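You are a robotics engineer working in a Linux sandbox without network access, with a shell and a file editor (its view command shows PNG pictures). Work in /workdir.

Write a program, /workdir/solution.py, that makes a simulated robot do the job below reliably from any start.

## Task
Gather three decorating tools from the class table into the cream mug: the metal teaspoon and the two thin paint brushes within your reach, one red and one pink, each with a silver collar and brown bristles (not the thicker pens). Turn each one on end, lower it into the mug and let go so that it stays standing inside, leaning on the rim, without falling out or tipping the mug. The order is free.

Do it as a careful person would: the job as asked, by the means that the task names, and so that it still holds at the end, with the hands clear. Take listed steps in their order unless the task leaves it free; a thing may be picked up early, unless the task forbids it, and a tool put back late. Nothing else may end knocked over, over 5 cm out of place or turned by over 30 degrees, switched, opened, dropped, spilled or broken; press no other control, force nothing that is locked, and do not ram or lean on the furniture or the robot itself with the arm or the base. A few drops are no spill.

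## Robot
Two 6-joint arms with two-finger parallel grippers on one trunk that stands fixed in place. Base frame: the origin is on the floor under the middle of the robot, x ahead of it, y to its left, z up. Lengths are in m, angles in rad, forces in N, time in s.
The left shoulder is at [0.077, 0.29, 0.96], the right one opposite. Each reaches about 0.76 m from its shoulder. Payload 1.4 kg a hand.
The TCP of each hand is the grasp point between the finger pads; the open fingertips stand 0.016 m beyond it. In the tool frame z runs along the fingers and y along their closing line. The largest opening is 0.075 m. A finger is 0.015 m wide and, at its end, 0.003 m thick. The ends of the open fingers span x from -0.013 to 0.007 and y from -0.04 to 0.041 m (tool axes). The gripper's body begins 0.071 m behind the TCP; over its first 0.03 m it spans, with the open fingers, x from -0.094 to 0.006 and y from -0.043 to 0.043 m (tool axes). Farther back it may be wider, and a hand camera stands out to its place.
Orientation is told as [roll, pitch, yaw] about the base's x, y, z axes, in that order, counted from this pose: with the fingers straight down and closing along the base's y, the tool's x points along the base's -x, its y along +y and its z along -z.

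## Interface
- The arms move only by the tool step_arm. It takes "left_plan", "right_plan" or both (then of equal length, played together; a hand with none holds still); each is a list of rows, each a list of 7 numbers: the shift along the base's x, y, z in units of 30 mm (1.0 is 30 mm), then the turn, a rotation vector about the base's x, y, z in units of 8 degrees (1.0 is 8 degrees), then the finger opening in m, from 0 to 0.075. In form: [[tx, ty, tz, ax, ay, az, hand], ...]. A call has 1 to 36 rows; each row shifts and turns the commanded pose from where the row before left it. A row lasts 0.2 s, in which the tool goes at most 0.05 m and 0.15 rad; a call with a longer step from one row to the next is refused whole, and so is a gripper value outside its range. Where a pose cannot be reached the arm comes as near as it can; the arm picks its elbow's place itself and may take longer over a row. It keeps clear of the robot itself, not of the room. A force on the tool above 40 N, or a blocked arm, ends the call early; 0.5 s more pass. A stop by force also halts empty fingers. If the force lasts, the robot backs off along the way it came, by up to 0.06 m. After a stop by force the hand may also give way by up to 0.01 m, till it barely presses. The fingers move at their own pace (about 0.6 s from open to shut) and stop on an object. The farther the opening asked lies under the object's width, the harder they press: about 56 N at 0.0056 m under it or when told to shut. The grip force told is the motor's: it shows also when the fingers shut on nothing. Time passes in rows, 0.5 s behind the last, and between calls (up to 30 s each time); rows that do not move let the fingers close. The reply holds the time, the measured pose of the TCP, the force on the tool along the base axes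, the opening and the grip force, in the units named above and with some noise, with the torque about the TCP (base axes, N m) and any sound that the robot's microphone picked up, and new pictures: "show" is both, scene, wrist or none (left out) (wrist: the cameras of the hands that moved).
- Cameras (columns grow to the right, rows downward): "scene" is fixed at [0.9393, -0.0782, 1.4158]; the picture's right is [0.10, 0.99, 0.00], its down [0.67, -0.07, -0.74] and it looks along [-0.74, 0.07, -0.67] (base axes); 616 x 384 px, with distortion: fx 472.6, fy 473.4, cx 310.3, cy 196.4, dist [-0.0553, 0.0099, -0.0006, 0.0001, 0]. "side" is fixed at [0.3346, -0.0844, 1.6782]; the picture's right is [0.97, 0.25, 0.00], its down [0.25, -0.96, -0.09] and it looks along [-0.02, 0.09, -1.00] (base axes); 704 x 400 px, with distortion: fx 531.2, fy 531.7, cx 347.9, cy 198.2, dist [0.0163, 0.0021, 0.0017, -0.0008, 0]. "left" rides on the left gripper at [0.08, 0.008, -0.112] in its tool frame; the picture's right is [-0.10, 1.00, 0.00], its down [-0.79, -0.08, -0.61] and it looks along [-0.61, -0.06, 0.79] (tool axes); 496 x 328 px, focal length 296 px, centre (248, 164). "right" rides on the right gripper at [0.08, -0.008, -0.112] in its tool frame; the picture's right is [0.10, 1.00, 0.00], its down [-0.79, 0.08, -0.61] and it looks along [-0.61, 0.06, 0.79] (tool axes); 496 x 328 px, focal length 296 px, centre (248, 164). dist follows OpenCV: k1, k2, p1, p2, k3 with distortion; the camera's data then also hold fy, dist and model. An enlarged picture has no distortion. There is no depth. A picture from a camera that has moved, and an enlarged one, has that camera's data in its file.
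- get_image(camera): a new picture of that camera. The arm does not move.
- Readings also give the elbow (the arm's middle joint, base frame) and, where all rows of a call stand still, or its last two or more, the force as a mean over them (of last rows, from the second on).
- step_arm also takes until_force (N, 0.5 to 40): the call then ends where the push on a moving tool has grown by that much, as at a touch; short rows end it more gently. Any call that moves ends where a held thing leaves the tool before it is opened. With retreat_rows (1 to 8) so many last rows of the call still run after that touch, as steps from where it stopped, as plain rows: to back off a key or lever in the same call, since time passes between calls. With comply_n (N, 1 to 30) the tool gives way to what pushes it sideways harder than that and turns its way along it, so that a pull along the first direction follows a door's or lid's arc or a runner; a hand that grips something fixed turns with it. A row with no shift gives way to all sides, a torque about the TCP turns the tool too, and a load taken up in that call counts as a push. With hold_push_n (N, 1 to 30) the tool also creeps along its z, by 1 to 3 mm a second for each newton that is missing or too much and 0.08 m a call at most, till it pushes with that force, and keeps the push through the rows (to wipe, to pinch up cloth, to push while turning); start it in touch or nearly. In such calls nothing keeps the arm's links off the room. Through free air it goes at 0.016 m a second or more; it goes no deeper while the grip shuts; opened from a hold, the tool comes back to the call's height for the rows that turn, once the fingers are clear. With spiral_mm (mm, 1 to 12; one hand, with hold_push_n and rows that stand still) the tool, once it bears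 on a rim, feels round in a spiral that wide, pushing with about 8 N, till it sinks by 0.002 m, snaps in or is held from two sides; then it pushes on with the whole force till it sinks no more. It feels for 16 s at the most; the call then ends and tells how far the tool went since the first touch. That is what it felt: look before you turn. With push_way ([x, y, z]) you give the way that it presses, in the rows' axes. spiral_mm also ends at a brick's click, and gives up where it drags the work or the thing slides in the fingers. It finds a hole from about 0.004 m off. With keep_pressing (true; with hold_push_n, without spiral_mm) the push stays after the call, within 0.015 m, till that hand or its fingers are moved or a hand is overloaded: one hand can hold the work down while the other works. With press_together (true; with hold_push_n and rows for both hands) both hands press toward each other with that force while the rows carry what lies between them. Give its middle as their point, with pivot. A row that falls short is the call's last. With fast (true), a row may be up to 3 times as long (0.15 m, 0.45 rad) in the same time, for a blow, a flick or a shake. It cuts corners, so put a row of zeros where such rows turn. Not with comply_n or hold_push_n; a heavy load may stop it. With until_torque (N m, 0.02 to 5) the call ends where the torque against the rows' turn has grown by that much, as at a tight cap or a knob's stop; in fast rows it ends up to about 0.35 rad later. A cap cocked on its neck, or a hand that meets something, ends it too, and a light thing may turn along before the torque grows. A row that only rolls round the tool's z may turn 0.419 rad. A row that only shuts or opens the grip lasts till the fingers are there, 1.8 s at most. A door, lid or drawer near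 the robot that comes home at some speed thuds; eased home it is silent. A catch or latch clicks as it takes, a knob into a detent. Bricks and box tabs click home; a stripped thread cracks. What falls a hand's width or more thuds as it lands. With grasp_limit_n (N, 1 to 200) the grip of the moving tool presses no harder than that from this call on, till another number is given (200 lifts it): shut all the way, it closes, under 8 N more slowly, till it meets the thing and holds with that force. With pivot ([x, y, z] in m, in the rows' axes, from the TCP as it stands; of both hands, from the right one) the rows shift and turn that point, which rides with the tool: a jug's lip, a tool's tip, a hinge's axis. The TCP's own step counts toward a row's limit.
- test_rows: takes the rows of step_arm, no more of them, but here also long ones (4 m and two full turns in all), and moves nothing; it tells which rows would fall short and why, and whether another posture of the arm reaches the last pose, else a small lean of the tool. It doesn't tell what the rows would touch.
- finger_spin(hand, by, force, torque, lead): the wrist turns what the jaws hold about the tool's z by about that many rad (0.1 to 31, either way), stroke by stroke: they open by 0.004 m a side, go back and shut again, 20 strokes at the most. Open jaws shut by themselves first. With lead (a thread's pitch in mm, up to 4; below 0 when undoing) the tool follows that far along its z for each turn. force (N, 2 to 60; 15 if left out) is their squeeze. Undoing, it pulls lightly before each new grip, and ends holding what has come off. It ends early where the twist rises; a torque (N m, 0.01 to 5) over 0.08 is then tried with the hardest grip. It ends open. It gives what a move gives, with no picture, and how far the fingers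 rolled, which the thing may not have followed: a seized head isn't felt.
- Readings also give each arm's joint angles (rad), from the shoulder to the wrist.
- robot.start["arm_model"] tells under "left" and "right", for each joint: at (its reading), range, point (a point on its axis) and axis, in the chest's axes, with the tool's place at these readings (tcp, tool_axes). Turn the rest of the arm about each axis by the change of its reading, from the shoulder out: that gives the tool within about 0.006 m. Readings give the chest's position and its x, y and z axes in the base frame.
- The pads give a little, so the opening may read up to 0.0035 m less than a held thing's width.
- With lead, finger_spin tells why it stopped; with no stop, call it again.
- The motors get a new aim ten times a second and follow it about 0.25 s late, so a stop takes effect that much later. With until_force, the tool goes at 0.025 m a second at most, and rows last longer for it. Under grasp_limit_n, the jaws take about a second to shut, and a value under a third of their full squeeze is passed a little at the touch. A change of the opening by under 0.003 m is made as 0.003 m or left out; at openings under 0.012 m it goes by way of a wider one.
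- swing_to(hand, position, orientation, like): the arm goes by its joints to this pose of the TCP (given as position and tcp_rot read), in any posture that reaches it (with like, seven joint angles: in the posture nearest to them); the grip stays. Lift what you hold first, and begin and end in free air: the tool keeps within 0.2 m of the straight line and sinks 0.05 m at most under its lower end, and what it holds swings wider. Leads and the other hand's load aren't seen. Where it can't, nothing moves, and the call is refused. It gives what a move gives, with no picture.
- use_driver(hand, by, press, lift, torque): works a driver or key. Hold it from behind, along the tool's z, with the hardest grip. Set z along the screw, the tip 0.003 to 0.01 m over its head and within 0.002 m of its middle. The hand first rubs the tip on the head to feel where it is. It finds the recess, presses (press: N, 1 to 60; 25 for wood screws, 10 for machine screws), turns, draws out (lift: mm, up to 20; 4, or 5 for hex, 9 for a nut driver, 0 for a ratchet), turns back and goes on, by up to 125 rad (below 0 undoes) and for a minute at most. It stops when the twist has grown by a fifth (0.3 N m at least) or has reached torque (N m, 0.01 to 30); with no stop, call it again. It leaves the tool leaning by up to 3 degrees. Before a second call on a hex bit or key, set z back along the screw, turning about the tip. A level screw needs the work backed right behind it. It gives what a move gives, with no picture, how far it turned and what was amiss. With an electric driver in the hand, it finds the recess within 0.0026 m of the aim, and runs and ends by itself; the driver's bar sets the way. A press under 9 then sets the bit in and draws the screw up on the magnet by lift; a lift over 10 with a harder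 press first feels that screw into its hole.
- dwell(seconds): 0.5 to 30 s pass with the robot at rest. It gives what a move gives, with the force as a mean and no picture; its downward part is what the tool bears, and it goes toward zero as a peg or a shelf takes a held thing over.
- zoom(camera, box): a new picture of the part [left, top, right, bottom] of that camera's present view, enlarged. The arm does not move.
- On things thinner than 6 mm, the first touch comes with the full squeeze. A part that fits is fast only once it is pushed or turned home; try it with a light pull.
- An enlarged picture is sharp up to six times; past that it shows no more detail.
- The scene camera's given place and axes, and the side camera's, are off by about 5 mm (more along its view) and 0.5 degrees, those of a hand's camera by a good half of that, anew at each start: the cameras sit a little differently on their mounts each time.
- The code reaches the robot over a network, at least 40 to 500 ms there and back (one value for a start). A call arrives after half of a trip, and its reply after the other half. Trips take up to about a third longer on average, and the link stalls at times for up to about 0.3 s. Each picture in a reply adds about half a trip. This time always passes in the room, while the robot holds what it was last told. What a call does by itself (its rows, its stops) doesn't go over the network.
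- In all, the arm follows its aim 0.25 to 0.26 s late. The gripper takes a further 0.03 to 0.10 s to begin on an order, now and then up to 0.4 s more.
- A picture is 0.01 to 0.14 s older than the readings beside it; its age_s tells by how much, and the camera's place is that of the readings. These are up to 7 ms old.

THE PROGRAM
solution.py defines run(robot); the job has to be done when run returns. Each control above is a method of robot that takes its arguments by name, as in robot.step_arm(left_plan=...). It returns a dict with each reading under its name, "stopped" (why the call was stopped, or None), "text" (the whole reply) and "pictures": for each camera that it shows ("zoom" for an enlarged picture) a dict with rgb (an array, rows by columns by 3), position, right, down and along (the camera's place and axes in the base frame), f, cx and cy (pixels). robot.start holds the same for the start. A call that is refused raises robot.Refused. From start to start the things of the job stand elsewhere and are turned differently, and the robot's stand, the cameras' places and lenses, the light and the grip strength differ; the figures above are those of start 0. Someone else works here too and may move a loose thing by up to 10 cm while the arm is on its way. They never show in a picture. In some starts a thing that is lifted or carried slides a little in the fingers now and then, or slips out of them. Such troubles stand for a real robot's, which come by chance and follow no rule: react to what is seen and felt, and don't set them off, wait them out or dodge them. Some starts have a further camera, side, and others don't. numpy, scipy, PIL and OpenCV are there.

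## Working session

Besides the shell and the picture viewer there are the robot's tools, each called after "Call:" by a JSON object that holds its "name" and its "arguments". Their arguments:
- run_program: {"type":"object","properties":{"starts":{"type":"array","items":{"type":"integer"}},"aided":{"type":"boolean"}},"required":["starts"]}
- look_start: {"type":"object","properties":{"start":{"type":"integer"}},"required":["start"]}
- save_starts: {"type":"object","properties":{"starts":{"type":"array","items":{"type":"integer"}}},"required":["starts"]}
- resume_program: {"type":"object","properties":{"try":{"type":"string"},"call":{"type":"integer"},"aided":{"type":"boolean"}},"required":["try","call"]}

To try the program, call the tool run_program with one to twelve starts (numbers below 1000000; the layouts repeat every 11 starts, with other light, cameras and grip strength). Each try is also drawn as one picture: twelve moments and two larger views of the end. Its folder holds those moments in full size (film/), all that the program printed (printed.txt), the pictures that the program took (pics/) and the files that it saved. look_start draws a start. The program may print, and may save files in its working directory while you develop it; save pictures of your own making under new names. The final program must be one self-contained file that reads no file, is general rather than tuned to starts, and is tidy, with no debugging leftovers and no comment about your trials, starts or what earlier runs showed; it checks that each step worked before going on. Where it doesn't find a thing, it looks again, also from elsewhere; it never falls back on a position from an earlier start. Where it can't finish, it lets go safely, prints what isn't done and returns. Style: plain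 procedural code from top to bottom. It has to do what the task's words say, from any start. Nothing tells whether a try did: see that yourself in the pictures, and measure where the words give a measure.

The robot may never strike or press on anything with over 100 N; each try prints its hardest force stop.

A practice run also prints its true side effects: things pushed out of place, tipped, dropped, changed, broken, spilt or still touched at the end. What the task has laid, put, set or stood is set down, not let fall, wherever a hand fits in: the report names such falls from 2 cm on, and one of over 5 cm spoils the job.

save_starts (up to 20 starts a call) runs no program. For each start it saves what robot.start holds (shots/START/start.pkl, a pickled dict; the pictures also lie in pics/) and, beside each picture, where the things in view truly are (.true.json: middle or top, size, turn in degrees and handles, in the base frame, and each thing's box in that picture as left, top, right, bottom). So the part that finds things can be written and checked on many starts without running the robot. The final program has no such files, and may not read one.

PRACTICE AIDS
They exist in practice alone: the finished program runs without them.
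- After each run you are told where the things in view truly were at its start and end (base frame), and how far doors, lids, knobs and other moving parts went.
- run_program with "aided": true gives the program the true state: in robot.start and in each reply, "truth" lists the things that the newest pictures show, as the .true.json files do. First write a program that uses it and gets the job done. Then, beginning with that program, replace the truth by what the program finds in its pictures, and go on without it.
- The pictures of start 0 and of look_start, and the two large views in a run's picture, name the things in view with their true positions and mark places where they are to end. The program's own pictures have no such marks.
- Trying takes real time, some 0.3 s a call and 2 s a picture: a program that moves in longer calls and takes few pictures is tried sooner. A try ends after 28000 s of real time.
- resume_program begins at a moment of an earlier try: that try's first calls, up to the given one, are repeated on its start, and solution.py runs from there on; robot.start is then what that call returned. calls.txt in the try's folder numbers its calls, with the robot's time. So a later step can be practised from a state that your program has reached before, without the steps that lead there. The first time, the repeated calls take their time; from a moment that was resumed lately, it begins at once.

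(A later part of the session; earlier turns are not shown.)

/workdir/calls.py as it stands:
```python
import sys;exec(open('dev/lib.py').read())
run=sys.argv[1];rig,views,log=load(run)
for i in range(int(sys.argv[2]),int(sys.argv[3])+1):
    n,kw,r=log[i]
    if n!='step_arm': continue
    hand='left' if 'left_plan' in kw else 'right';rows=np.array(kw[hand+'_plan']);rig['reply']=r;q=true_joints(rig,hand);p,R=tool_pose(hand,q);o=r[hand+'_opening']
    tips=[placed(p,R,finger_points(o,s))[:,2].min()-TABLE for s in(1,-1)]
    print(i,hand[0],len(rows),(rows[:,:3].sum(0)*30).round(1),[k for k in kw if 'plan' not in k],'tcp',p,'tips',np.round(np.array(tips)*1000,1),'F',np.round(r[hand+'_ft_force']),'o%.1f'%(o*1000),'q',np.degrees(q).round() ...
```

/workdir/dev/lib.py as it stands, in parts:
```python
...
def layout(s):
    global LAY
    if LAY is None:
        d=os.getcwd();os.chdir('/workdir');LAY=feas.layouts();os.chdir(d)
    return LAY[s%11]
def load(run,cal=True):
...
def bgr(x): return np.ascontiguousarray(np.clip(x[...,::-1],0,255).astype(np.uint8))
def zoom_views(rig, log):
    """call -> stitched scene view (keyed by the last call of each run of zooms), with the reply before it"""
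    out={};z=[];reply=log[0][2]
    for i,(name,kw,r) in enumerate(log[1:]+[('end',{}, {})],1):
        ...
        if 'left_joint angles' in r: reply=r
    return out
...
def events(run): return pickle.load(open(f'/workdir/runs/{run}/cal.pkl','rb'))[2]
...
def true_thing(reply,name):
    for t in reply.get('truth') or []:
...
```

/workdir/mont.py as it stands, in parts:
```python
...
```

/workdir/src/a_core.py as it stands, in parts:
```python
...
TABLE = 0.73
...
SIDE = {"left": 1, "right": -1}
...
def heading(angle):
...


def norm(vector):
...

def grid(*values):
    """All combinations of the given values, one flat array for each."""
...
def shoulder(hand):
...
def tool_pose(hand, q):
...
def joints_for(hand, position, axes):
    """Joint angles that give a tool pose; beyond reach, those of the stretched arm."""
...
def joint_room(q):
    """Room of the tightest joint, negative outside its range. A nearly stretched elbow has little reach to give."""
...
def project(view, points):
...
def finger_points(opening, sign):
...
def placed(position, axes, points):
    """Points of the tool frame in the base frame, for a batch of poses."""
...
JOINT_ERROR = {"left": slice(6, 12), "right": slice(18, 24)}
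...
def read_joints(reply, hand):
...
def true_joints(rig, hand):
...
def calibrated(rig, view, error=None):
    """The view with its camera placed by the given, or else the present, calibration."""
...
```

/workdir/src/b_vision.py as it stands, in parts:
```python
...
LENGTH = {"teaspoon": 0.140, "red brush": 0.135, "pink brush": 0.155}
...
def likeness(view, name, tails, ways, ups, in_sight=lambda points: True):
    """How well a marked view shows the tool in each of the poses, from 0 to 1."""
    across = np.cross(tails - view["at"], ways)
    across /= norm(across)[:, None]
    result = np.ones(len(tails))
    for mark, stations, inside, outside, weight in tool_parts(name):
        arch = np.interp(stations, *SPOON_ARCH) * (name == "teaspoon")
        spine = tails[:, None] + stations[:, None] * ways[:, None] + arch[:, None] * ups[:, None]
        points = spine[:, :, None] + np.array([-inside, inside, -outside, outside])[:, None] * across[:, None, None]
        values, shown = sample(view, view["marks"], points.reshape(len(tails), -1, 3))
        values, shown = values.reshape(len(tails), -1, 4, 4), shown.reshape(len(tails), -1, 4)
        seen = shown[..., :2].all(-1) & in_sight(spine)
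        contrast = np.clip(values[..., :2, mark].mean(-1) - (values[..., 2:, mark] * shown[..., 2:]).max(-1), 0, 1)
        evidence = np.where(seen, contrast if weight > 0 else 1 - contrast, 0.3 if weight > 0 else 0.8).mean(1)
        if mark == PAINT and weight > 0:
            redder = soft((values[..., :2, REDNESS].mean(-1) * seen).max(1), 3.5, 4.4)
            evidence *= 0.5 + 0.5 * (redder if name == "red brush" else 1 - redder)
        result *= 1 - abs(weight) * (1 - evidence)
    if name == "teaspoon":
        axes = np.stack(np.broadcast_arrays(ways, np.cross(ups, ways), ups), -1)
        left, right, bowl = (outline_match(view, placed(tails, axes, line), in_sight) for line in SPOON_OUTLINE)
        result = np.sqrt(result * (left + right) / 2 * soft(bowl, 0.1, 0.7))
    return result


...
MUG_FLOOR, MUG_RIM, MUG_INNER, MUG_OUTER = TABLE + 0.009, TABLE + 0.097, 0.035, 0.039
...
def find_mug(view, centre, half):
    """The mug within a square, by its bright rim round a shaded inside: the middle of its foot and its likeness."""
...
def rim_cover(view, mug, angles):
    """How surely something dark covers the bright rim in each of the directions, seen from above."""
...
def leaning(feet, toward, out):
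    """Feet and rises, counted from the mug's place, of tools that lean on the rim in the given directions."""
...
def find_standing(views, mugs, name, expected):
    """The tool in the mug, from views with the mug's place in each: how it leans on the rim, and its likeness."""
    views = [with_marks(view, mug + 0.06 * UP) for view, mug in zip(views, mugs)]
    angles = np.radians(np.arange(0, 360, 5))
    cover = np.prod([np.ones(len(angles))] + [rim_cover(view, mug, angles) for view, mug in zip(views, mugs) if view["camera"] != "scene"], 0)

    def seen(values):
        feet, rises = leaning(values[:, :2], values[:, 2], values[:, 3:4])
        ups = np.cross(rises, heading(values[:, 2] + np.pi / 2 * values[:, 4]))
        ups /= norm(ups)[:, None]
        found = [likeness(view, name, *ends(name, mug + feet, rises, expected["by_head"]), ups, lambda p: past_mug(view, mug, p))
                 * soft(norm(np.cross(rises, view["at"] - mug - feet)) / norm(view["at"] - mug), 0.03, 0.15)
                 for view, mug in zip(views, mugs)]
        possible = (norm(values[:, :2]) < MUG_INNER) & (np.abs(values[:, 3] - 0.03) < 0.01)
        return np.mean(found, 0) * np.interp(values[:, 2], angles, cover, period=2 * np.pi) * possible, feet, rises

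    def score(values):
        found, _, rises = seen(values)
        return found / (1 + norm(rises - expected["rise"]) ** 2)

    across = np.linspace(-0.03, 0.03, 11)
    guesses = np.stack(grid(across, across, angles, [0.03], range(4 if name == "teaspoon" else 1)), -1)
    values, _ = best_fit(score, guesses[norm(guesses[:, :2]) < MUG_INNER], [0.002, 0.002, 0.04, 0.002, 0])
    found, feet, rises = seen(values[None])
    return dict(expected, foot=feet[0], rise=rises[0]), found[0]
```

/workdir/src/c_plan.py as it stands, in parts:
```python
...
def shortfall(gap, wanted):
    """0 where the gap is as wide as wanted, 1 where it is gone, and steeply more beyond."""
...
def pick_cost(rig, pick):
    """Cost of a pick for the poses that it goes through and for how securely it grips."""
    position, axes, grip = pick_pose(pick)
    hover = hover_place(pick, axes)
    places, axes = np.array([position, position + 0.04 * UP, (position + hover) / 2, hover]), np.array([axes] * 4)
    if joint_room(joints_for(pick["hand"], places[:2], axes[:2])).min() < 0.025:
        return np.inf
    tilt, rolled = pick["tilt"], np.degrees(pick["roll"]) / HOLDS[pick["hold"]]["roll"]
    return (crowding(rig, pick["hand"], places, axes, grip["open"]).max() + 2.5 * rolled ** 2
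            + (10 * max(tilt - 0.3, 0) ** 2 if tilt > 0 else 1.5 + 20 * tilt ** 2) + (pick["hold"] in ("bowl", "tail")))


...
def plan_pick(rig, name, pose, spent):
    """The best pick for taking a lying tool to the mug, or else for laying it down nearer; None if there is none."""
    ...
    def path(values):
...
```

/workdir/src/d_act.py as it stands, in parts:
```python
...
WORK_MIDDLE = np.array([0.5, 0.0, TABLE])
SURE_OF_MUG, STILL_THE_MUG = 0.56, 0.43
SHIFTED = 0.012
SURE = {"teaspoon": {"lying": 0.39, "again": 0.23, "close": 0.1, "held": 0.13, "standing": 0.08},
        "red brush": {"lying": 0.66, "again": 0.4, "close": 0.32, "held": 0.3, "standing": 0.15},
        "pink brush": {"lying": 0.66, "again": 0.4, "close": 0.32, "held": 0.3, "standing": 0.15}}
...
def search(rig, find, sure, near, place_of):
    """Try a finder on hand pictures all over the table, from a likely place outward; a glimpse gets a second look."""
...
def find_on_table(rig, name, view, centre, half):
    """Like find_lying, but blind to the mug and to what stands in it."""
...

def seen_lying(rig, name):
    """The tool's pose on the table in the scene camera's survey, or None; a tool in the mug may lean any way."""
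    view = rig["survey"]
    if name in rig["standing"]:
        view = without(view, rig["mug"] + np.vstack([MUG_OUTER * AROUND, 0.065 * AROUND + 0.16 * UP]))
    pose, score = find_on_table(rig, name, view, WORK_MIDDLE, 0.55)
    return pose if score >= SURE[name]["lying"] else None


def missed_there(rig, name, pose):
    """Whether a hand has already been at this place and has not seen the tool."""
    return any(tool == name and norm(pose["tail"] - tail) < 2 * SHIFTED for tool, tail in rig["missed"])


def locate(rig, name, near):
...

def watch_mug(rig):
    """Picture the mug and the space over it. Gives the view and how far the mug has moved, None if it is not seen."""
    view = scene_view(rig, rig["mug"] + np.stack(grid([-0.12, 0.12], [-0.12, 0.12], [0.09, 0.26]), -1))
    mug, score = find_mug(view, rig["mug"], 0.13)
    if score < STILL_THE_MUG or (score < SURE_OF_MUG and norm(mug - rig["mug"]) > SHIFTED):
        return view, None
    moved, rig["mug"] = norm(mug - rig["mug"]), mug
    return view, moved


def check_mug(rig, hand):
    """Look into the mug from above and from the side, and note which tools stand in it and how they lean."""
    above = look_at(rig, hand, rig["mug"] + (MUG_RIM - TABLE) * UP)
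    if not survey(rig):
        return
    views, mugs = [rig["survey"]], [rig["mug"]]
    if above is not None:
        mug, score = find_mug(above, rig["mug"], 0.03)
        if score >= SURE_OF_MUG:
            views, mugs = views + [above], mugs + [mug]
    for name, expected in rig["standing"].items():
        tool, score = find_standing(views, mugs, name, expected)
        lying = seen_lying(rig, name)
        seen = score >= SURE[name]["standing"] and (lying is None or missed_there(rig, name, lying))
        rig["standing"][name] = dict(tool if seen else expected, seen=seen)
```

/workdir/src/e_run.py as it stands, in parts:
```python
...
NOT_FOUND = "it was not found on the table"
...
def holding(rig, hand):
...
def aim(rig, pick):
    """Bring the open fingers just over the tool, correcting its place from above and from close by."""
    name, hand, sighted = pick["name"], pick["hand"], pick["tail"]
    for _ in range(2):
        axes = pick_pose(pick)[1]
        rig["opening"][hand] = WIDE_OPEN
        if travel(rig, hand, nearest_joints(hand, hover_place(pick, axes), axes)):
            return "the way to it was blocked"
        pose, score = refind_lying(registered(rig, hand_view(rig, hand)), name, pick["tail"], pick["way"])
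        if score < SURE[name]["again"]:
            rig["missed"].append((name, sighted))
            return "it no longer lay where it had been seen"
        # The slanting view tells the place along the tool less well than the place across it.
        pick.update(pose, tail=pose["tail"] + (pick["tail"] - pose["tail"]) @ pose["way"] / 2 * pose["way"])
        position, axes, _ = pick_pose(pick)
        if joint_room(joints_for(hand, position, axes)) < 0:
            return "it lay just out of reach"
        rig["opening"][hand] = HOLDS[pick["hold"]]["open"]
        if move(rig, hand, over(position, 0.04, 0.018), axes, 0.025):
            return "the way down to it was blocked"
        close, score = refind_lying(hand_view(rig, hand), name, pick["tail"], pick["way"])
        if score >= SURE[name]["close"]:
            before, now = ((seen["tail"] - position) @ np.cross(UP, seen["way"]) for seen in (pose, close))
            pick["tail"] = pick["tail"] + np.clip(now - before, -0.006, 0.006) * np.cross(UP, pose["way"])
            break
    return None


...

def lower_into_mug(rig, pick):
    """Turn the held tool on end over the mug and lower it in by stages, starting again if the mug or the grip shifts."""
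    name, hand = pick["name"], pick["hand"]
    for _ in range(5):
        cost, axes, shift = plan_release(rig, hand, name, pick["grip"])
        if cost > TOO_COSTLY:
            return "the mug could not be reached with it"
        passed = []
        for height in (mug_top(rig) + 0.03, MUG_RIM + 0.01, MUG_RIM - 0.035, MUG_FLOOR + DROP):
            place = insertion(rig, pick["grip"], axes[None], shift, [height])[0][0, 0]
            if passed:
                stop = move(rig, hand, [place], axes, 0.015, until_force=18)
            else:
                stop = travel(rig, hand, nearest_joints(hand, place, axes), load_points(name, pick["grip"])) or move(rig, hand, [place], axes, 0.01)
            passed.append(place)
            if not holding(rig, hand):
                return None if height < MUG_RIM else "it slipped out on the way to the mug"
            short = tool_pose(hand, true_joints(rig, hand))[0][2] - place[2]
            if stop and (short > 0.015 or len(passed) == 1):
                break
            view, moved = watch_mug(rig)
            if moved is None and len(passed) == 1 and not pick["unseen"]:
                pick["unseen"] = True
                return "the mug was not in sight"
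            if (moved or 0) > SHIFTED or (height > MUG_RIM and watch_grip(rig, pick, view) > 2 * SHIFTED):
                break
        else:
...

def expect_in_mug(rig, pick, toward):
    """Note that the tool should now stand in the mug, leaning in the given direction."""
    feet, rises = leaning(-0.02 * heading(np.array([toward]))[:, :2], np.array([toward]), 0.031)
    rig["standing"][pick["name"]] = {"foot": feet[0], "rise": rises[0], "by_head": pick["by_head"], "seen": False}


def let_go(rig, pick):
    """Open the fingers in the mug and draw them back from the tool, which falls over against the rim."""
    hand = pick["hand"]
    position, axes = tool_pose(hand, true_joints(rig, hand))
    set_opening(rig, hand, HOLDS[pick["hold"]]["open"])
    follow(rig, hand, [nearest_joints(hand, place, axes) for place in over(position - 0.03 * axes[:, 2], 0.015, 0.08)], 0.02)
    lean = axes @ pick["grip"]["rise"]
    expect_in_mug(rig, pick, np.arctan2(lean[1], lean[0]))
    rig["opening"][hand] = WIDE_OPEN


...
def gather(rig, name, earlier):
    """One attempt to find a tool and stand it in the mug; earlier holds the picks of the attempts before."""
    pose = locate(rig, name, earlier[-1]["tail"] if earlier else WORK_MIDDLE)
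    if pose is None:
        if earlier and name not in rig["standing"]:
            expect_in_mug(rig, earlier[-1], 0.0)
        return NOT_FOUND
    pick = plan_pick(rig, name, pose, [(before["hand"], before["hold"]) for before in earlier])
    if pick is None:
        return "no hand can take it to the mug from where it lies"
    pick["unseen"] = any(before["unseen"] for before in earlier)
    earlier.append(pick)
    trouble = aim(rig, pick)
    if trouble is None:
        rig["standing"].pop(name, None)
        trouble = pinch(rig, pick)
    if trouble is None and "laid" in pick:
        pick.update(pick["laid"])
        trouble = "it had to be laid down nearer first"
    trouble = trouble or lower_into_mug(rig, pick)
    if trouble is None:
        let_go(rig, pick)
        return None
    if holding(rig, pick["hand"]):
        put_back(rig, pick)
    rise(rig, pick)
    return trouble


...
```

View /workdir/v/m.png

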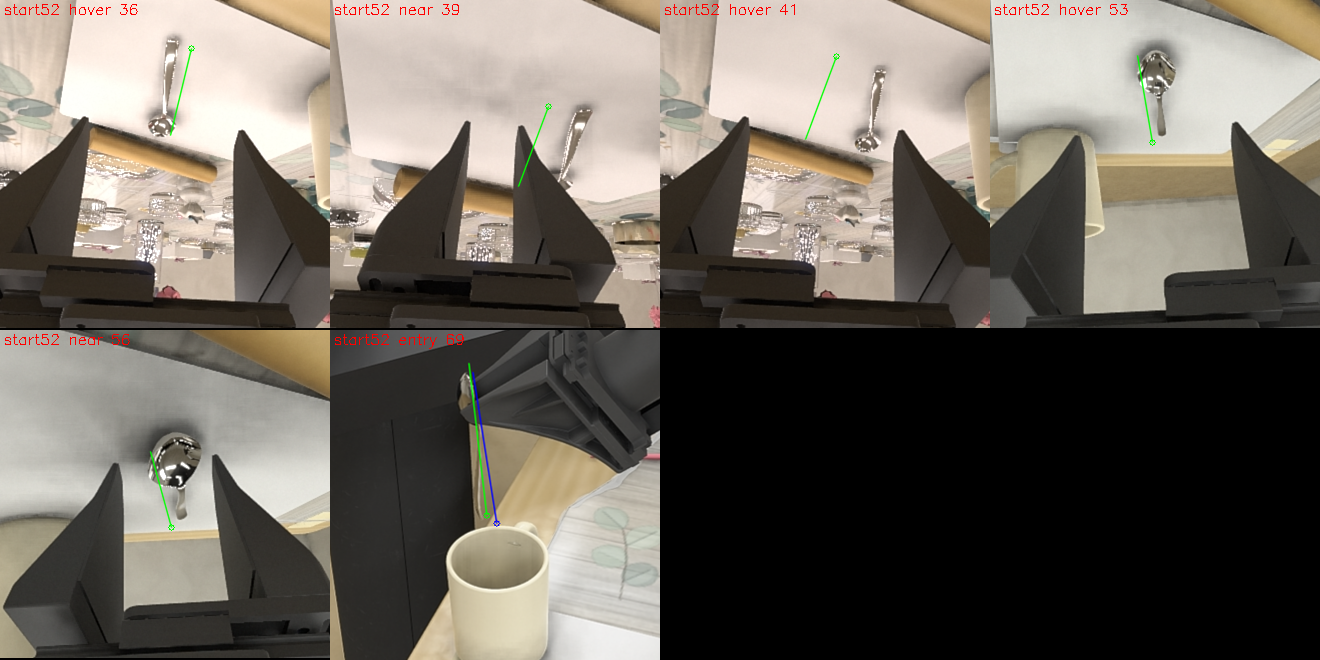

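```bash
cd /workdir && python3 calls.py 020_start52 52 54; cat > t46.py <<'E'
# per pinch: elbow angle, tip heights when closing, error of the descent
exec(open('dev/lib.py').read())
def job(run):
    log=pickle.load(open(f'runs/{run}/log.pkl','rb'));E=events(run);out=[]
    for e in E:
        if e['tag']!='near': continue
        h=e['hand'];c=e['call'];off=e['error'][JOINT_ERROR[h]]
        Q=lambda i:read_joints(log[i][2],h)+off
        if c+8>=len(log) or log[c+2][0]!='step_arm' or 'hold_push_n' not in log[c+2][1]: continue
        P=lambda i:tool_pose(h,Q(i))[0]
        cmd=lambda i:np.array(log[i][1][h+'_plan'])[:,:3].sum(0)*0.03
        e1=P(c-2)-P(c-3)-cmd(c-2);e2=P(c+1)-P(c)-cmd(c+1)
        p,R=tool_pose(h,Q(c+7));o=log[c+7][2][h+'_opening']
        out.append((np.degrees(Q(c+7)[2]),run[4:],e['name'][:4],1000*o,1000*e1,1000*e2,1000*(placed(p,R,np.vstack([finger_points(o,1),finger_points(o,-1)]))[:,2].min()-TABLE)))
    return out
from multiprocessing import Pool
runs=sorted(os.path.basename(p) for a in sys.argv[1:] for p in glob.glob('runs/%s*'%a))
R=sorted(sum(Pool(2).map(job,runs,1),[]),key=lambda x:x[0])
print(len(R),np.percentile([x[0] for x in R],[10,25,50,75]).round())
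for x in R[:22]: print('%.0f %s %s o%.1f'%x[:4],x[4].round(),x[5].round(),'tip%.1f'%x[6])
for lo,hi in((0,35),(35,45),(45,60),(60,200)):
    r=[x for x in R if lo<=x[0]<hi];print(lo,hi,len(r),'descent err',np.percentile([norm(x[4]) for x in r],[50,90,100]).round(),'last err',np.percentile([norm(x[5]) for x in r],[50,90,100]).round(),'tip',np.percentile([x[6] for x in r],[0,50,90,100]).round(1))
E
python3 t46.py 012 013 014 015 019 020
```

```text
52 l 24 [ 368.6 -583.4 -282.5] [] tcp [0.552 0.05  0.836] tips [94.8 83.9] F [ 7. -2.  1.] o75.1 q [-22.  63.  43.  62. 120. -83.] 
53 l 1 [0. 0. 0.] ['show'] tcp [0.55  0.049 0.835] tips [93.2 82.7] F [ 2. -2.  2.] o75.1 q [-22.  63.  43.  63. 120. -83.] 
54 l 4 [ -4.8 -56.4 -68.1] [] tcp [ 0.547 -0.006  0.768] tips [23.8 18.3] F [-10.   5.   2.] o46.1 q [-27.  78.  29.  61. 120. -79.] 
135 [ 47.  64.  88. 107.]
25 start52 teas o25.9 [2. 2. 1.] [12. -8. 24.] tip4.5
36 start44 teas o6.7 [-1.  5. -0.] [ 1. -1.  1.] tip2.9
39 start28 pink o2.8 [-3.  4.  2.] [2. 0. 1.] tip3.2
39 start25 red  o3.6 [-2.  1.  1.] [2. 1. 5.] tip2.2
40 start39 pink o2.7 [0. 3. 7.] [-2.  1.  1.] tip2.6
41 start49 teas o1.7 [ 9.  8. 12.] [ 3. -1.  7.] tip4.6
42 start50 pink o2.6 [-1.  4.  2.] [ 2. -1.  3.] tip3.0
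43 start47 red  o3.7 [-2.  1. -2.] [2. 0. 8.] tip3.1
43 start43 pink o3.6 [-1.  4.  5.] [-2. -4. -1.] tip0.5
43 start32 pink o4.2 [1. 3. 5.] [1. 0. 4.] tip-0.1
44 start29 red  o3.0 [-1. -1.  0.] [-3.  1. -1.] tip1.7
44 start27 teas o27.3 [ 9.  6. 14.] [ 0. -0.  2.] tip3.0
45 start42 red  o3.7 [ 1. -3.  3.] [ 2. -1.  4.] tip2.4
47 start143 teas o0.0 [3. 6. 5.] [ 7.  3. 15.] tip5.4
47 start46 pink o4.0 [ 2. -0.  6.] [0. 1. 2.] tip2.7
48 start24 pink o3.6 [4. 0. 3.] [-0. -0.  3.] tip1.5
48 start31 teas o4.8 [5. 0. 6.] [-4. -1. -2.] tip0.0
49 start42 teas o4.8 [-0. -1.  5.] [ 3. -0.  4.] tip0.6
49 start40 red  o3.1 [ 5. -3.  3.] [-1.  0.  3.] tip2.6
49 start20 teas o5.2 [5. 5. 5.] [-2.  0.  2.] tip0.4
49 start37 teas o27.0 [5. 1. 6.] [1. 1. 0.] tip0.2
49 start37 teas o27.4 [4. 2. 6.] [-0.  1. -2.] tip-0.7
0 35 1 descent err [3. 3. 3.] last err [28. 28. 28.] tip [4.5 4.5 4.5 4.5]
35 45 12 descent err [ 5. 16. 18.] last err [4. 7. 8.] tip [-0.1  2.8  3.2  4.6]
45 60 17 descent err [6. 8. 8.] last err [ 3.  5. 17.] tip [-0.7  1.9  5.5  6.3]
60 200 105 descent err [4. 6. 9.] last err [ 3.  6. 12.] tip [-4.5  1.7  3.8  7.9]
```

```bash
cd /workdir && python3 - <<'E'
def sub(f,a,b):
    s=open(f).read(); assert s.count(a)==1,(f,a,s.count(a)); open(f,'w').write(s.replace(a,b))
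s=open('src/d_act.py').read()
a=s.index('def seen_lying(');b=s.index('def watch_mug(')
s=s[:a]+'''def seen_lying(rig, name):
    """The tool's pose on the table as the survey shows it, or None. Where a hand has missed it, the survey is not trusted."""
    pose, score = find_on_table(rig, name, rig["survey"], WORK_MIDDLE, 0.55)
    if score < SURE[name]["lying"] or any(tool == name and norm(pose["tail"] - tail) < SAME_PLACE for tool, tail in rig["missed"]):
        return None
    return pose


def locate(rig, name, near):
    """A lying tool's pose from the scene camera or else from the hands' cameras; None if it is found nowhere."""
    return seen_lying(rig, name) or search(rig, partial(find_on_table, rig, name), SURE[name]["lying"], near, partial(middle_of, name))


'''+s[b:]
open('src/d_act.py','w').write(s)
sub('src/d_act.py','SHIFTED = 0.012\n','SHIFTED, SAME_PLACE = 0.012, 0.024\n')
sub('src/d_act.py','''        lying = seen_lying(rig, name)
        seen = score >= SURE[name]["standing"] and (lying is None or missed_there(rig, name, lying))
''','''        seen = score >= SURE[name]["standing"] and seen_lying(rig, name) is None
''')
sub('src/e_run.py','''    pick = plan_pick(rig, name, pose, [(before["hand"], before["hold"]) for before in earlier])
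''','''    failed = [before for before in earlier if "grip" in before or norm(before["tail"] - pose["tail"]) < SAME_PLACE]
    pick = plan_pick(rig, name, pose, [(before["hand"], before["hold"]) for before in failed])
''')
sub('src/e_run.py','''        if earlier and name not in rig["standing"]:
            expect_in_mug(rig, earlier[-1], 0.0)
''','')
sub('src/e_run.py','''            if not holding(rig, hand):
                return None if height < MUG_RIM else "it slipped out on the way to the mug"
''','''            if not holding(rig, hand):
                expect_in_mug(rig, pick)
                return None if height < MUG_RIM else "it slipped out on the way to the mug"
''')
sub('src/e_run.py','''def expect_in_mug(rig, pick, toward):
    """Note that the tool should now stand in the mug, leaning in the given direction."""
    feet, rises = leaning(-0.02 * heading(np.array([toward]))[:, :2], np.array([toward]), 0.031)
    rig["standing"][pick["name"]] = {"foot": feet[0], "rise": rises[0], "by_head": pick["by_head"], "seen": False}


''','')
sub('src/e_run.py','''def lower_into_mug(''','''def expect_in_mug(rig, pick):
    """Note that the tool may now stand in the mug, leaning the way that it was held."""
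    lean = tool_pose(pick["hand"], true_joints(rig, pick["hand"]))[1] @ pick["grip"]["rise"]
    toward = np.arctan2(lean[1:2], lean[:1])
    feet, rises = leaning(-0.02 * heading(toward)[:, :2], toward, 0.031)
    rig["standing"][pick["name"]] = {"foot": feet[0], "rise": rises[0], "by_head": pick["by_head"], "seen": False}


def lower_into_mug(''')
sub('src/e_run.py','''    lean = axes @ pick["grip"]["rise"]
    expect_in_mug(rig, pick, np.arctan2(lean[1], lean[0]))
''','''    expect_in_mug(rig, pick)
''')
sub('src/e_run.py','''        if name in rig["standing"]:
            check_mug''','''        if trouble in (None, NOT_FOUND) and name in rig["standing"]:
            check_mug''')
sub('src/e_run.py','if joint_room(joints_for(hand, position, axes)) < 0:','if joint_room(joints_for(hand, position, axes)) < 0.015:')
sub('src/c_plan.py','''    if joint_room(joints_for(pick["hand"], places[:2], axes[:2])).min() < 0.025:
        return np.inf
''','''    room = joint_room(joints_for(pick["hand"], places[:2], axes[:2])).min()
    if room < 0.03:
        return np.inf
''')
sub('src/c_plan.py','''.max() + 2.5 * rolled ** 2
''','''.max() + 2.5 * rolled ** 2 + 6 * shortfall(room, 0.07)
''')
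E
cat t32.py | head -50; C=3 python3 t16.py all above,stand 020_start48; cp v/m.png v/m2.png; python3 - <<'E'
exec(open('dev/lib.py').read())
run='020_start48';rig,views,log=load(run);Z=zoom_views(rig,log)
for e in events(run):
    if e['tag']=='scene':
        rig['error']=e['error'];v=calibrated(rig,Z[e['call']]);rig['mug']=e['mug'];rig['standing']=e['standing']
        p,s=find_on_table(rig,'red brush',v,WORK_MIDDLE,0.55);print(e['call'],round(s,2),p and p['tail'],v['at'])
        if len(e['standing'])==1: cv2.imwrite('v/a.png',cv2.resize(bgr(v['rgb']),None,fx=0.6,fy=0.6,interpolation=cv2.INTER_AREA))
E
```

```text
exec(open('dev/lib.py').read())
from multiprocessing import Pool
cv2.setNumThreads(1)
MAT={0:(.537,-.066,45),1:(.537,-.066,45),4:(.537,-.066,45),8:(.537,-.066,45),5:(.607,-.065,45),2:(.429,-.113,-45),3:(.583,-.076,0),6:(.483,-.176,0),7:(.583,-.126,0),9:(.583,-.176,0),10:(.433,-.226,0)}
BOX={'mug':(-.12,-.01,0.0,.17),'teaspoon':(-.07,.06,-.2,-.02),'red brush':(-.13,.08,.19,.29),'pink brush':(-.09,.04,.3,.4)}
def job(s):
    rig=load('006_start%d'%s)[0];out=[];rng=np.random.default_rng(s+100*SEED);x,y,a=MAT[s]
    def draw(k):
        while True:
            b=BOX[k];p=turn(np.radians(a)*UP)@[rng.uniform(*b[:2]),rng.uniform(*b[2:]),0]+[x,y,TABLE]
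            if min(norm((p-shoulder(h))[:2]) for h in SIDE)<RMAX: return p
    for i in range(N):
        rig['mug']=draw('mug');rig['standing']={}
        for name in LENGTH:
            while True:
                c=draw(name);u=heading(np.array(rng.uniform(0,6.3)));ln=LENGTH[name];tail=np.r_[(c-u*ln/2)[:2],LYING_HEIGHT[name]]
                dm=norm((tail+np.linspace(0,ln,8)[:,None]*u-rig['mug'])[:,:2]).min()
                if dm>0.06: break
            t=time.time();p=plan_pick(rig,name,dict(tail=tail,way=u,up=UP),[]);t=time.time()-t;r=min(norm((c-shoulder(h))[:2]) for h in SIDE)
            tag=f'L{s} {name[:4]} r{r:.2f} mugr{min(norm((rig["mug"]-shoulder(h))[:2]) for h in SIDE):.2f} dm{dm:.3f}'
            case=(s,name,tail,u,rig['mug'],dict(rig['standing']))
            if p is None: out.append(('none',tag,t,case));continue
            kind='direct'
            if 'laid' in p:
                tag+=f" roll{np.degrees(p['roll']):.0f} c{pick_cost(rig,p):.1f}";p=plan_pick(rig,name,dict(p['laid'],up=UP),[]);kind='shift'
                if not p or 'laid' in p: out.append(('shift-bad',tag,t,case));continue
            g=pick_pose(p)[2];c1=pick_cost(rig,p);c2,axes,_=plan_release(rig,p['hand'],name,g)
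            out.append((kind if c1+c2<8 else 'costly',tag+f' {p["hold"]} {c1:.1f} {c2:.1f}',t,case))
            rs=axes@g['rise'];toward=np.arctan2(rs[1:2],rs[:1])+rng.normal(0,0.8);f,rr=leaning(-0.03*heading(toward)[:,:2],toward,0.031)
            rig['standing'][name]={'foot':f[0],'rise':rr[0],'by_head':p['by_head']}
    return out
N=int(sys.argv[1]);SEED=int(sys.argv[2]);RMAX=float(sys.argv[3])
R=sum(Pool(2).map(job,range(11),1),[]);pickle.dump(R,open('dev/t32.pkl','wb'))
import collections;print(collections.Counter(r[0] for r in R),'max t',max(r[2] for r in R))
for r in R:
    if r[0]!='direct': print(r[0],r[1])
8 0.42 [0.334 0.006 0.733] [ 0.966 -0.262  1.308]
30 0.41 [0.329 0.026 0.733] [ 0.972 -0.255  1.317]
71 0.41 [0.327 0.027 0.733] [ 0.972 -0.255  1.317]
119 0.36 [0.239 0.207 0.733] [ 0.97  -0.252  1.314]
162 0.36 [0.239 0.208 0.733] [ 0.969 -0.252  1.313]
203 0.26 [0.687 0.379 0.733] [ 0.969 -0.252  1.313]
```

View /workdir/v/a.png

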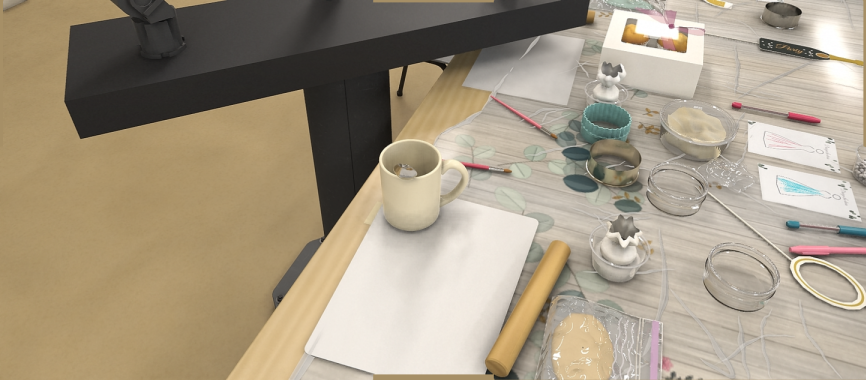

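View /workdir/v/m2.png

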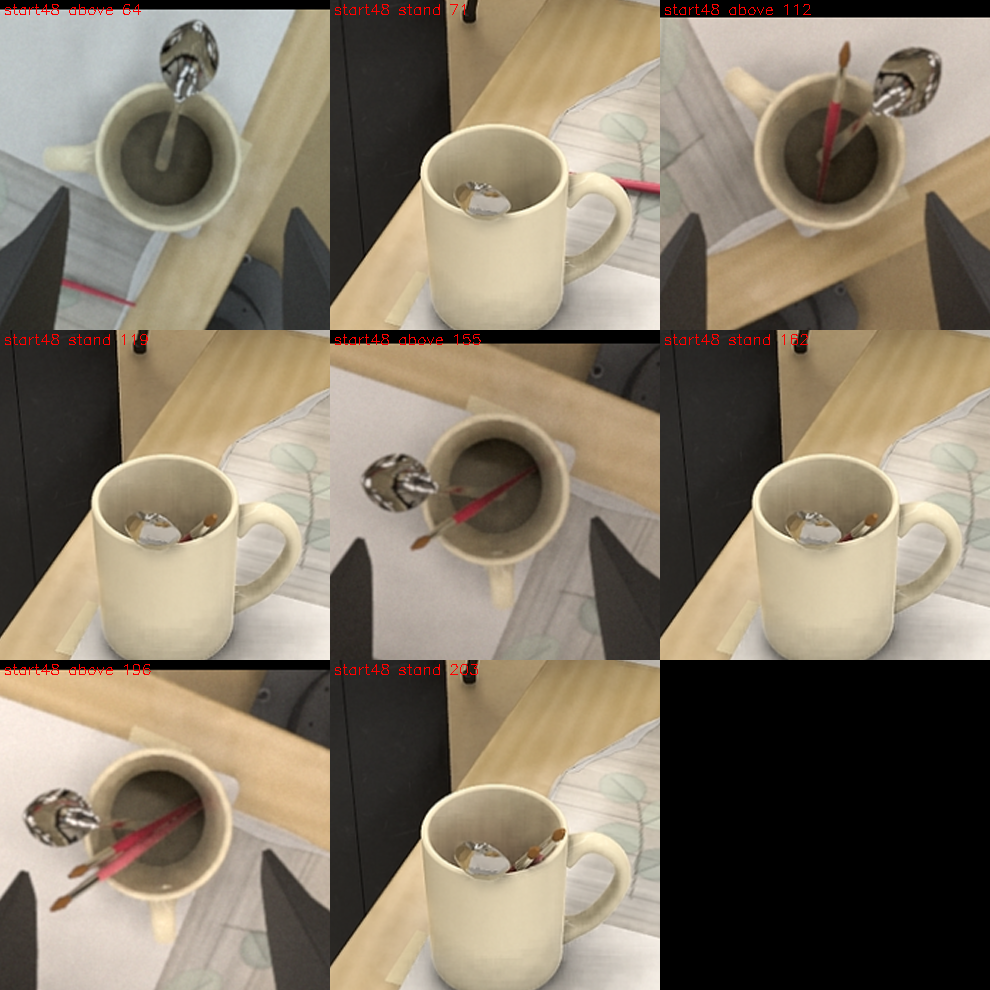

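```bash
cd /workdir && cat > t47.py <<'E'
# standing detector on logged checks: present vs absent tools. 'make' caches crops
exec(open('dev/lib.py').read())
_g=grey_of
def grey_of(view,cast,spread): return view['grey'] if 'grey' in view else _g(view,cast,spread)
def crop(v,mug):
    c=project(v,mug+np.stack(grid([-.11,.11],[-.11,.11],[0,.17]),-1)) if v['camera']=='scene' else np.array([[0,0],[9999,9999]])
    lo=np.maximum(c.min(0),0).astype(int);hi=c.max(0).astype(int)
    w={k:x for k,x in v.items() if k in('at','axes','f','cx','cy','camera','cast','tool')}
    w['cx']-=lo[0];w['cy']-=lo[1];w['rgb']=np.clip(v['rgb'][lo[1]:hi[1],lo[0]:hi[0]],0,255).round().astype(np.uint8);w['clear']=v['clear'][lo[1]:hi[1],lo[0]:hi[0]].copy()
    w['grey']=_g(v,v['cast'],0.1);return w
def make(run):
    rig,views,log=load(run);Z=zoom_views(rig,log);V={v['call']:v for v in views if not v['zoom']};out={};above=None
    for e in events(run):
        rig['error']=e['error']
        if e['tag']=='above': above=calibrated(rig,V[e['call']])
        if e['tag']=='stand' and e['call'] in Z:
            if e['call'] not in out:
                vs,ms=[calibrated(rig,Z[e['call']])],[e['mug']]
                if above is not None:
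                    m,s=find_mug(above,e['mug'],0.03)
                    if s>=SURE_OF_MUG: vs.append(above);ms.append(m)
                above=None
                tr={n:next((x for x in (true_thing(log[c][2],n) for c in range(e['call'],e['call']-14,-1)) if x),None) for n in LENGTH}
                out[e['call']]=dict(run=run,call=e['call'],views=[crop(v,m) for v,m in zip(vs,ms)],mugs=ms,exp={},inside={n:t is not None and t['centre'][2]>0.78 for n,t in tr.items()})
            out[e['call']]['exp'][e['name']]=e['expected']
    return list(out.values())
def job(i):
    x=B[i];vs=[dict(v,rgb=v['rgb'].astype(np.float32)) for v in x['views']];rng=np.random.default_rng(i);res=[]
    for n in LENGTH:
        ex=x['exp'].get(n)
        if ex is None:
            a=rng.uniform(0,6.3,1);f,r=leaning(-0.02*heading(a)[:,:2],a,0.031);ex=dict(foot=f[0],rise=r[0],by_head=bool(rng.integers(2)))
        res.append((n,x['inside'][n] or n in x['exp'] and not x['run'].startswith(('014','015')),find_standing(vs,x['mugs'],n,ex)[1],x['run'][9:],x['call'],len(vs)))
    return res
from multiprocessing import Pool
cv2.setNumThreads(1)
if len(sys.argv)>1:
    runs=sorted(os.path.basename(p) for a in sys.argv[1:] for p in glob.glob('runs/%s*'%a))
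    B=sum(Pool(2).map(make,runs,1),[]);pickle.dump(B,open('dev/stand.pkl','wb'))
B=pickle.load(open('dev/stand.pkl','rb'))
R=sum(Pool(2).map(job,range(len(B)),4),[])
print(len(B),'checks, without top view:',sum(len(b['views'])==1 for b in B))
for n in LENGTH:
    T=sorted([r for r in R if r[0]==n and r[1]],key=lambda r:r[2]);F=sorted([r for r in R if r[0]==n and not r[1]],key=lambda r:-r[2])
    f=lambda L:' '.join('%.2f(%s@%d)'%(r[2],r[3],r[4]) for r in L[:6])
    print(n,len(T),len(F),'median %.2f'%np.median([r[2] for r in T]),'\n  in ',f(T),'\n  out',f(F))
E
time python3 t47.py 012 013 014 019 020
```

```text
103 checks, without top view: 1
teaspoon 97 6 median 0.19 
  in  0.09(27@181) 0.10(143@171) 0.10(35@183) 0.11(51@168) 0.11(107@89) 0.11(137@80) 
  out 0.15(37@310) 0.13(37@349) 0.11(37@168) 0.10(37@271) 0.09(37@232) 0.06(37@104)
red brush 70 33 median 0.41 
  in  0.11(48@119) 0.18(25@242) 0.19(29@166) 0.20(20@200) 0.21(143@211) 0.24(37@232) 
  out 0.07(27@87) 0.07(126@78) 0.05(40@104) 0.05(143@74) 0.05(26@71) 0.05(137@80)
pink brush 36 67 median 0.44 
  in  0.21(20@200) 0.26(143@211) 0.26(25@242) 0.28(48@203) 0.30(107@177) 0.35(140@181) 
  out 0.36(26@156) 0.35(24@126) 0.35(140@134) 0.34(34@102) 0.32(29@122) 0.31(32@122)
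real	3m58.025s
user	7m37.566s
sys	0m8.244s
```

```bash
cd /workdir && python3 - <<'E'
def sub(f,a,b):
    s=open(f).read(); assert s.count(a)==1,(f,a,s.count(a)); open(f,'w').write(s.replace(a,b))
sub('src/b_vision.py','''    cover = np.prod([np.ones(len(angles))] + [rim_cover(view, mug, angles) for view, mug in zip(views, mugs) if view["camera"] != "scene"], 0)
''','''    cover = np.ones(len(angles))
    if name == "teaspoon" and views[-1]["camera"] != "scene":
        cover = rim_cover(views[-1], mugs[-1], angles)
''')
sub('src/b_vision.py','evidence *= 0.5 + 0.5 * (redder','evidence *= 0.25 + 0.75 * (redder')
E
time python3 t47.py; time python3 t32.py 5 1 0.62
```

```text
103 checks, without top view: 1
teaspoon 97 6 median 0.19 
  in  0.09(27@181) 0.10(143@171) 0.10(35@183) 0.11(51@168) 0.11(107@89) 0.11(137@80) 
  out 0.15(37@310) 0.13(37@349) 0.11(37@168) 0.10(37@271) 0.09(37@232) 0.06(37@104)
red brush 70 33 median 0.41 
  in  0.14(29@166) 0.15(25@242) 0.17(20@200) 0.19(143@211) 0.24(27@181) 0.26(40@261) 
  out 0.06(143@74) 0.04(126@78) 0.04(27@87) 0.03(40@104) 0.03(25@96) 0.03(143@74)
pink brush 36 67 median 0.43 
  in  0.22(20@200) 0.25(143@211) 0.25(48@203) 0.26(25@242) 0.29(107@177) 0.34(140@181) 
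  out 0.35(26@156) 0.35(24@126) 0.31(29@122) 0.29(32@122) 0.28(34@102) 0.26(140@134)
Counter({'direct': 143, 'shift': 11, 'costly': 10, 'none': 1}) max t 1.5969693660736084
shift L0 red  r0.38 mugr0.46 dm0.064 roll0 c0.6 collar 0.6 3.2
shift L0 teas r0.53 mugr0.48 dm0.063 roll14 c1.3 handle 2.8 0.2
costly L0 teas r0.60 mugr0.45 dm0.101 bowl 7.4 3.5
shift L1 teas r0.60 mugr0.50 dm0.124 roll21 c1.0 bowl 4.3 0.2
shift L1 teas r0.57 mugr0.42 dm0.103 roll35 c3.1 handle 0.6 0.8
costly L1 pink r0.21 mugr0.42 dm0.343 collar 7.5 3.1
costly L2 pink r0.59 mugr0.42 dm0.286 collar 2.7 5.7
costly L2 red  r0.60 mugr0.45 dm0.105 collar 12.7 3.1
shift L3 pink r0.52 mugr0.46 dm0.123 roll-5 c0.1 collar 0.1 2.8
shift L3 red  r0.61 mugr0.50 dm0.102 roll27 c5.8 collar 0.6 3.0
costly L4 pink r0.24 mugr0.48 dm0.208 collar 5.9 4.4
shift L4 teas r0.58 mugr0.42 dm0.202 roll14 c0.5 handle 0.6 0.4
costly L4 red  r0.40 mugr0.42 dm0.076 tail 5.0 3.0
shift L5 teas r0.61 mugr0.49 dm0.127 roll-21 c5.0 bowl 2.9 0.3
none L5 teas r0.61 mugr0.53 dm0.099
costly L5 teas r0.58 mugr0.47 dm0.113 bowl 7.7 0.4
costly L5 teas r0.57 mugr0.50 dm0.065 bowl 14.6 1.7
costly L8 red  r0.32 mugr0.48 dm0.113 tail 4.0 6.7
shift L8 teas r0.59 mugr0.46 dm0.205 roll-14 c0.8 handle 0.6 0.4
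shift L8 teas r0.49 mugr0.44 dm0.065 roll28 c1.8 handle 1.8 0.4
costly L8 pink r0.25 mugr0.40 dm0.155 tail 8.2 3.1
shift L9 red  r0.57 mugr0.53 dm0.213 roll0 c0.6 tail 1.6 2.8
real	2m49.748s
user	5m28.128s
sys	0m5.395s

real	1m13.462s
user	2m14.598s
sys	0m1.984s
```

```bash
cd /workdir && python3 - <<'E'
def sub(f,a,b):
    s=open(f).read(); assert s.count(a)==1,(f,a,s.count(a)); open(f,'w').write(s.replace(a,b))
sub('src/b_vision.py','evidence *= 0.25 + 0.75 * (redder','evidence *= 0.5 + 0.5 * (redder')
sub('src/c_plan.py','if room < 0.03:','if room < 0.02:')
sub('src/e_run.py','axes)) < 0.015:','axes)) < 0.01:')
s=open('src/d_act.py').read();s=s.replace('"held": 0.3, "standing": 0.15}','"held": 0.3, "standing": 0.13}');open('src/d_act.py','w').write(s)
E
cat > t48.py <<'E'
# mover events in the logs
exec(open('dev/lib.py').read())
def job(run):
    log=pickle.load(open(f'runs/{run}/log.pkl','rb'));out=[]
    for n in list(LENGTH)+['mug']:
        last=None
        for i,(nm,kw,r) in enumerate(log):
            t=true_thing(r,n)
            if t is None: continue
            if n!='mug' and t['centre'][2]>0.745: break
            if last is not None and norm(np.subtract(t['centre'],last['centre']))>0.015:
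                d=np.subtract(t['centre'],last['centre'])[:2];c=np.array(t['centre'])
                out.append('%s L%d %s @%d d%s |%.0f| turn%.0f r%.2f->%.2f'%(run[4:],int(run[9:])%11,n[:4],i,(1000*d).round(),1000*norm(d),(t['yaw']-last['yaw']+180)%360-180,*(min(norm((np.array(x['centre'])-shoulder(h))[:2]) for h in SIDE) for x in(last,t))))
            last=t
    return out
from multiprocessing import Pool
runs=sorted(os.path.basename(p) for a in sys.argv[1:] for p in glob.glob('runs/%s*'%a))
print(len(runs));print('\n'.join(sum(Pool(2).map(job,runs,1),[])))
E
python3 t48.py 007 008 009 010 012 013 014 015 019 020; python3 -c "
exec(open('dev/lib.py').read());print(layout(0))"
```

```text
56
start3 L3 teas @31 d[17. 51.] |54| turn-8 r0.54->0.57
start3 L3 teas @32 d[ 6. 14.] |15| turn-1 r0.57->0.58
start1 L1 teas @41 d[ -37. -161.] |165| turn114 r0.49->0.42
start1 L1 teas @42 d[135. -98.] |167| turn-168 r0.42->0.56
start4 L4 red  @63 d[84. 15.] |85| turn-13 r0.39->0.45
start1 L1 teas @31 d[59. 30.] |66| turn-6 r0.49->0.55
start1 L1 teas @55 d[14.  6.] |15| turn3 r0.56->0.58
start10 L10 pink @97 d[-44. -56.] |71| turn3 r0.38->0.37
start5 L5 pink @97 d[-47. -30.] |56| turn1 r0.30->0.28
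start20 L9 teas @37 d[-2. 93.] |93| turn1 r0.57->0.59
start20 L9 teas @63 d[21.  1.] |21| turn-6 r0.59->0.61
start26 L4 red  @74 d[70. 20.] |73| turn-8 r0.39->0.43
start30 L8 red  @81 d[-38. -54.] |66| turn6 r0.34->0.33
start31 L9 pink @157 d[ 14. -69.] |70| turn-8 r0.45->0.49
start33 L0 pink @105 d[ 35. -52.] |63| turn-10 r0.28->0.34
start35 L2 teas @37 d[73.  4.] |73| turn1 r0.32->0.39
start40 L7 red  @107 d[ 74. -40.] |84| turn-17 r0.50->0.58
start42 L9 red  @95 d[70. -9.] |71| turn3 r0.59->0.66
start107 L8 teas @37 d[-37.  31.] |48| turn10 r0.55->0.53
start143 L0 pink @117 d[38. 40.] |55| turn-2 r0.28->0.30
start49 L5 teas @37 d[14. 66.] |67| turn-15 r0.61->0.64
start52 L8 teas @37 d[-38.  50.] |63| turn7 r0.55->0.54
{'pink': (array([0.29 , 0.136, 0.733]), array([0.515, 0.857, 0.   ]), 0.156), 'red': (array([0.397, 0.128, 0.733]), array([0.682, 0.731, 0.   ]), 0.136), 'spoon': (array([ 0.532, -0.138,  0.739]), array([0.993, 0.122, 0.   ]), 0.14), 'mug': (array([ 0.427, -0.025,  0.779]), array([0.94 , 0.342, 0.   ]))}
```

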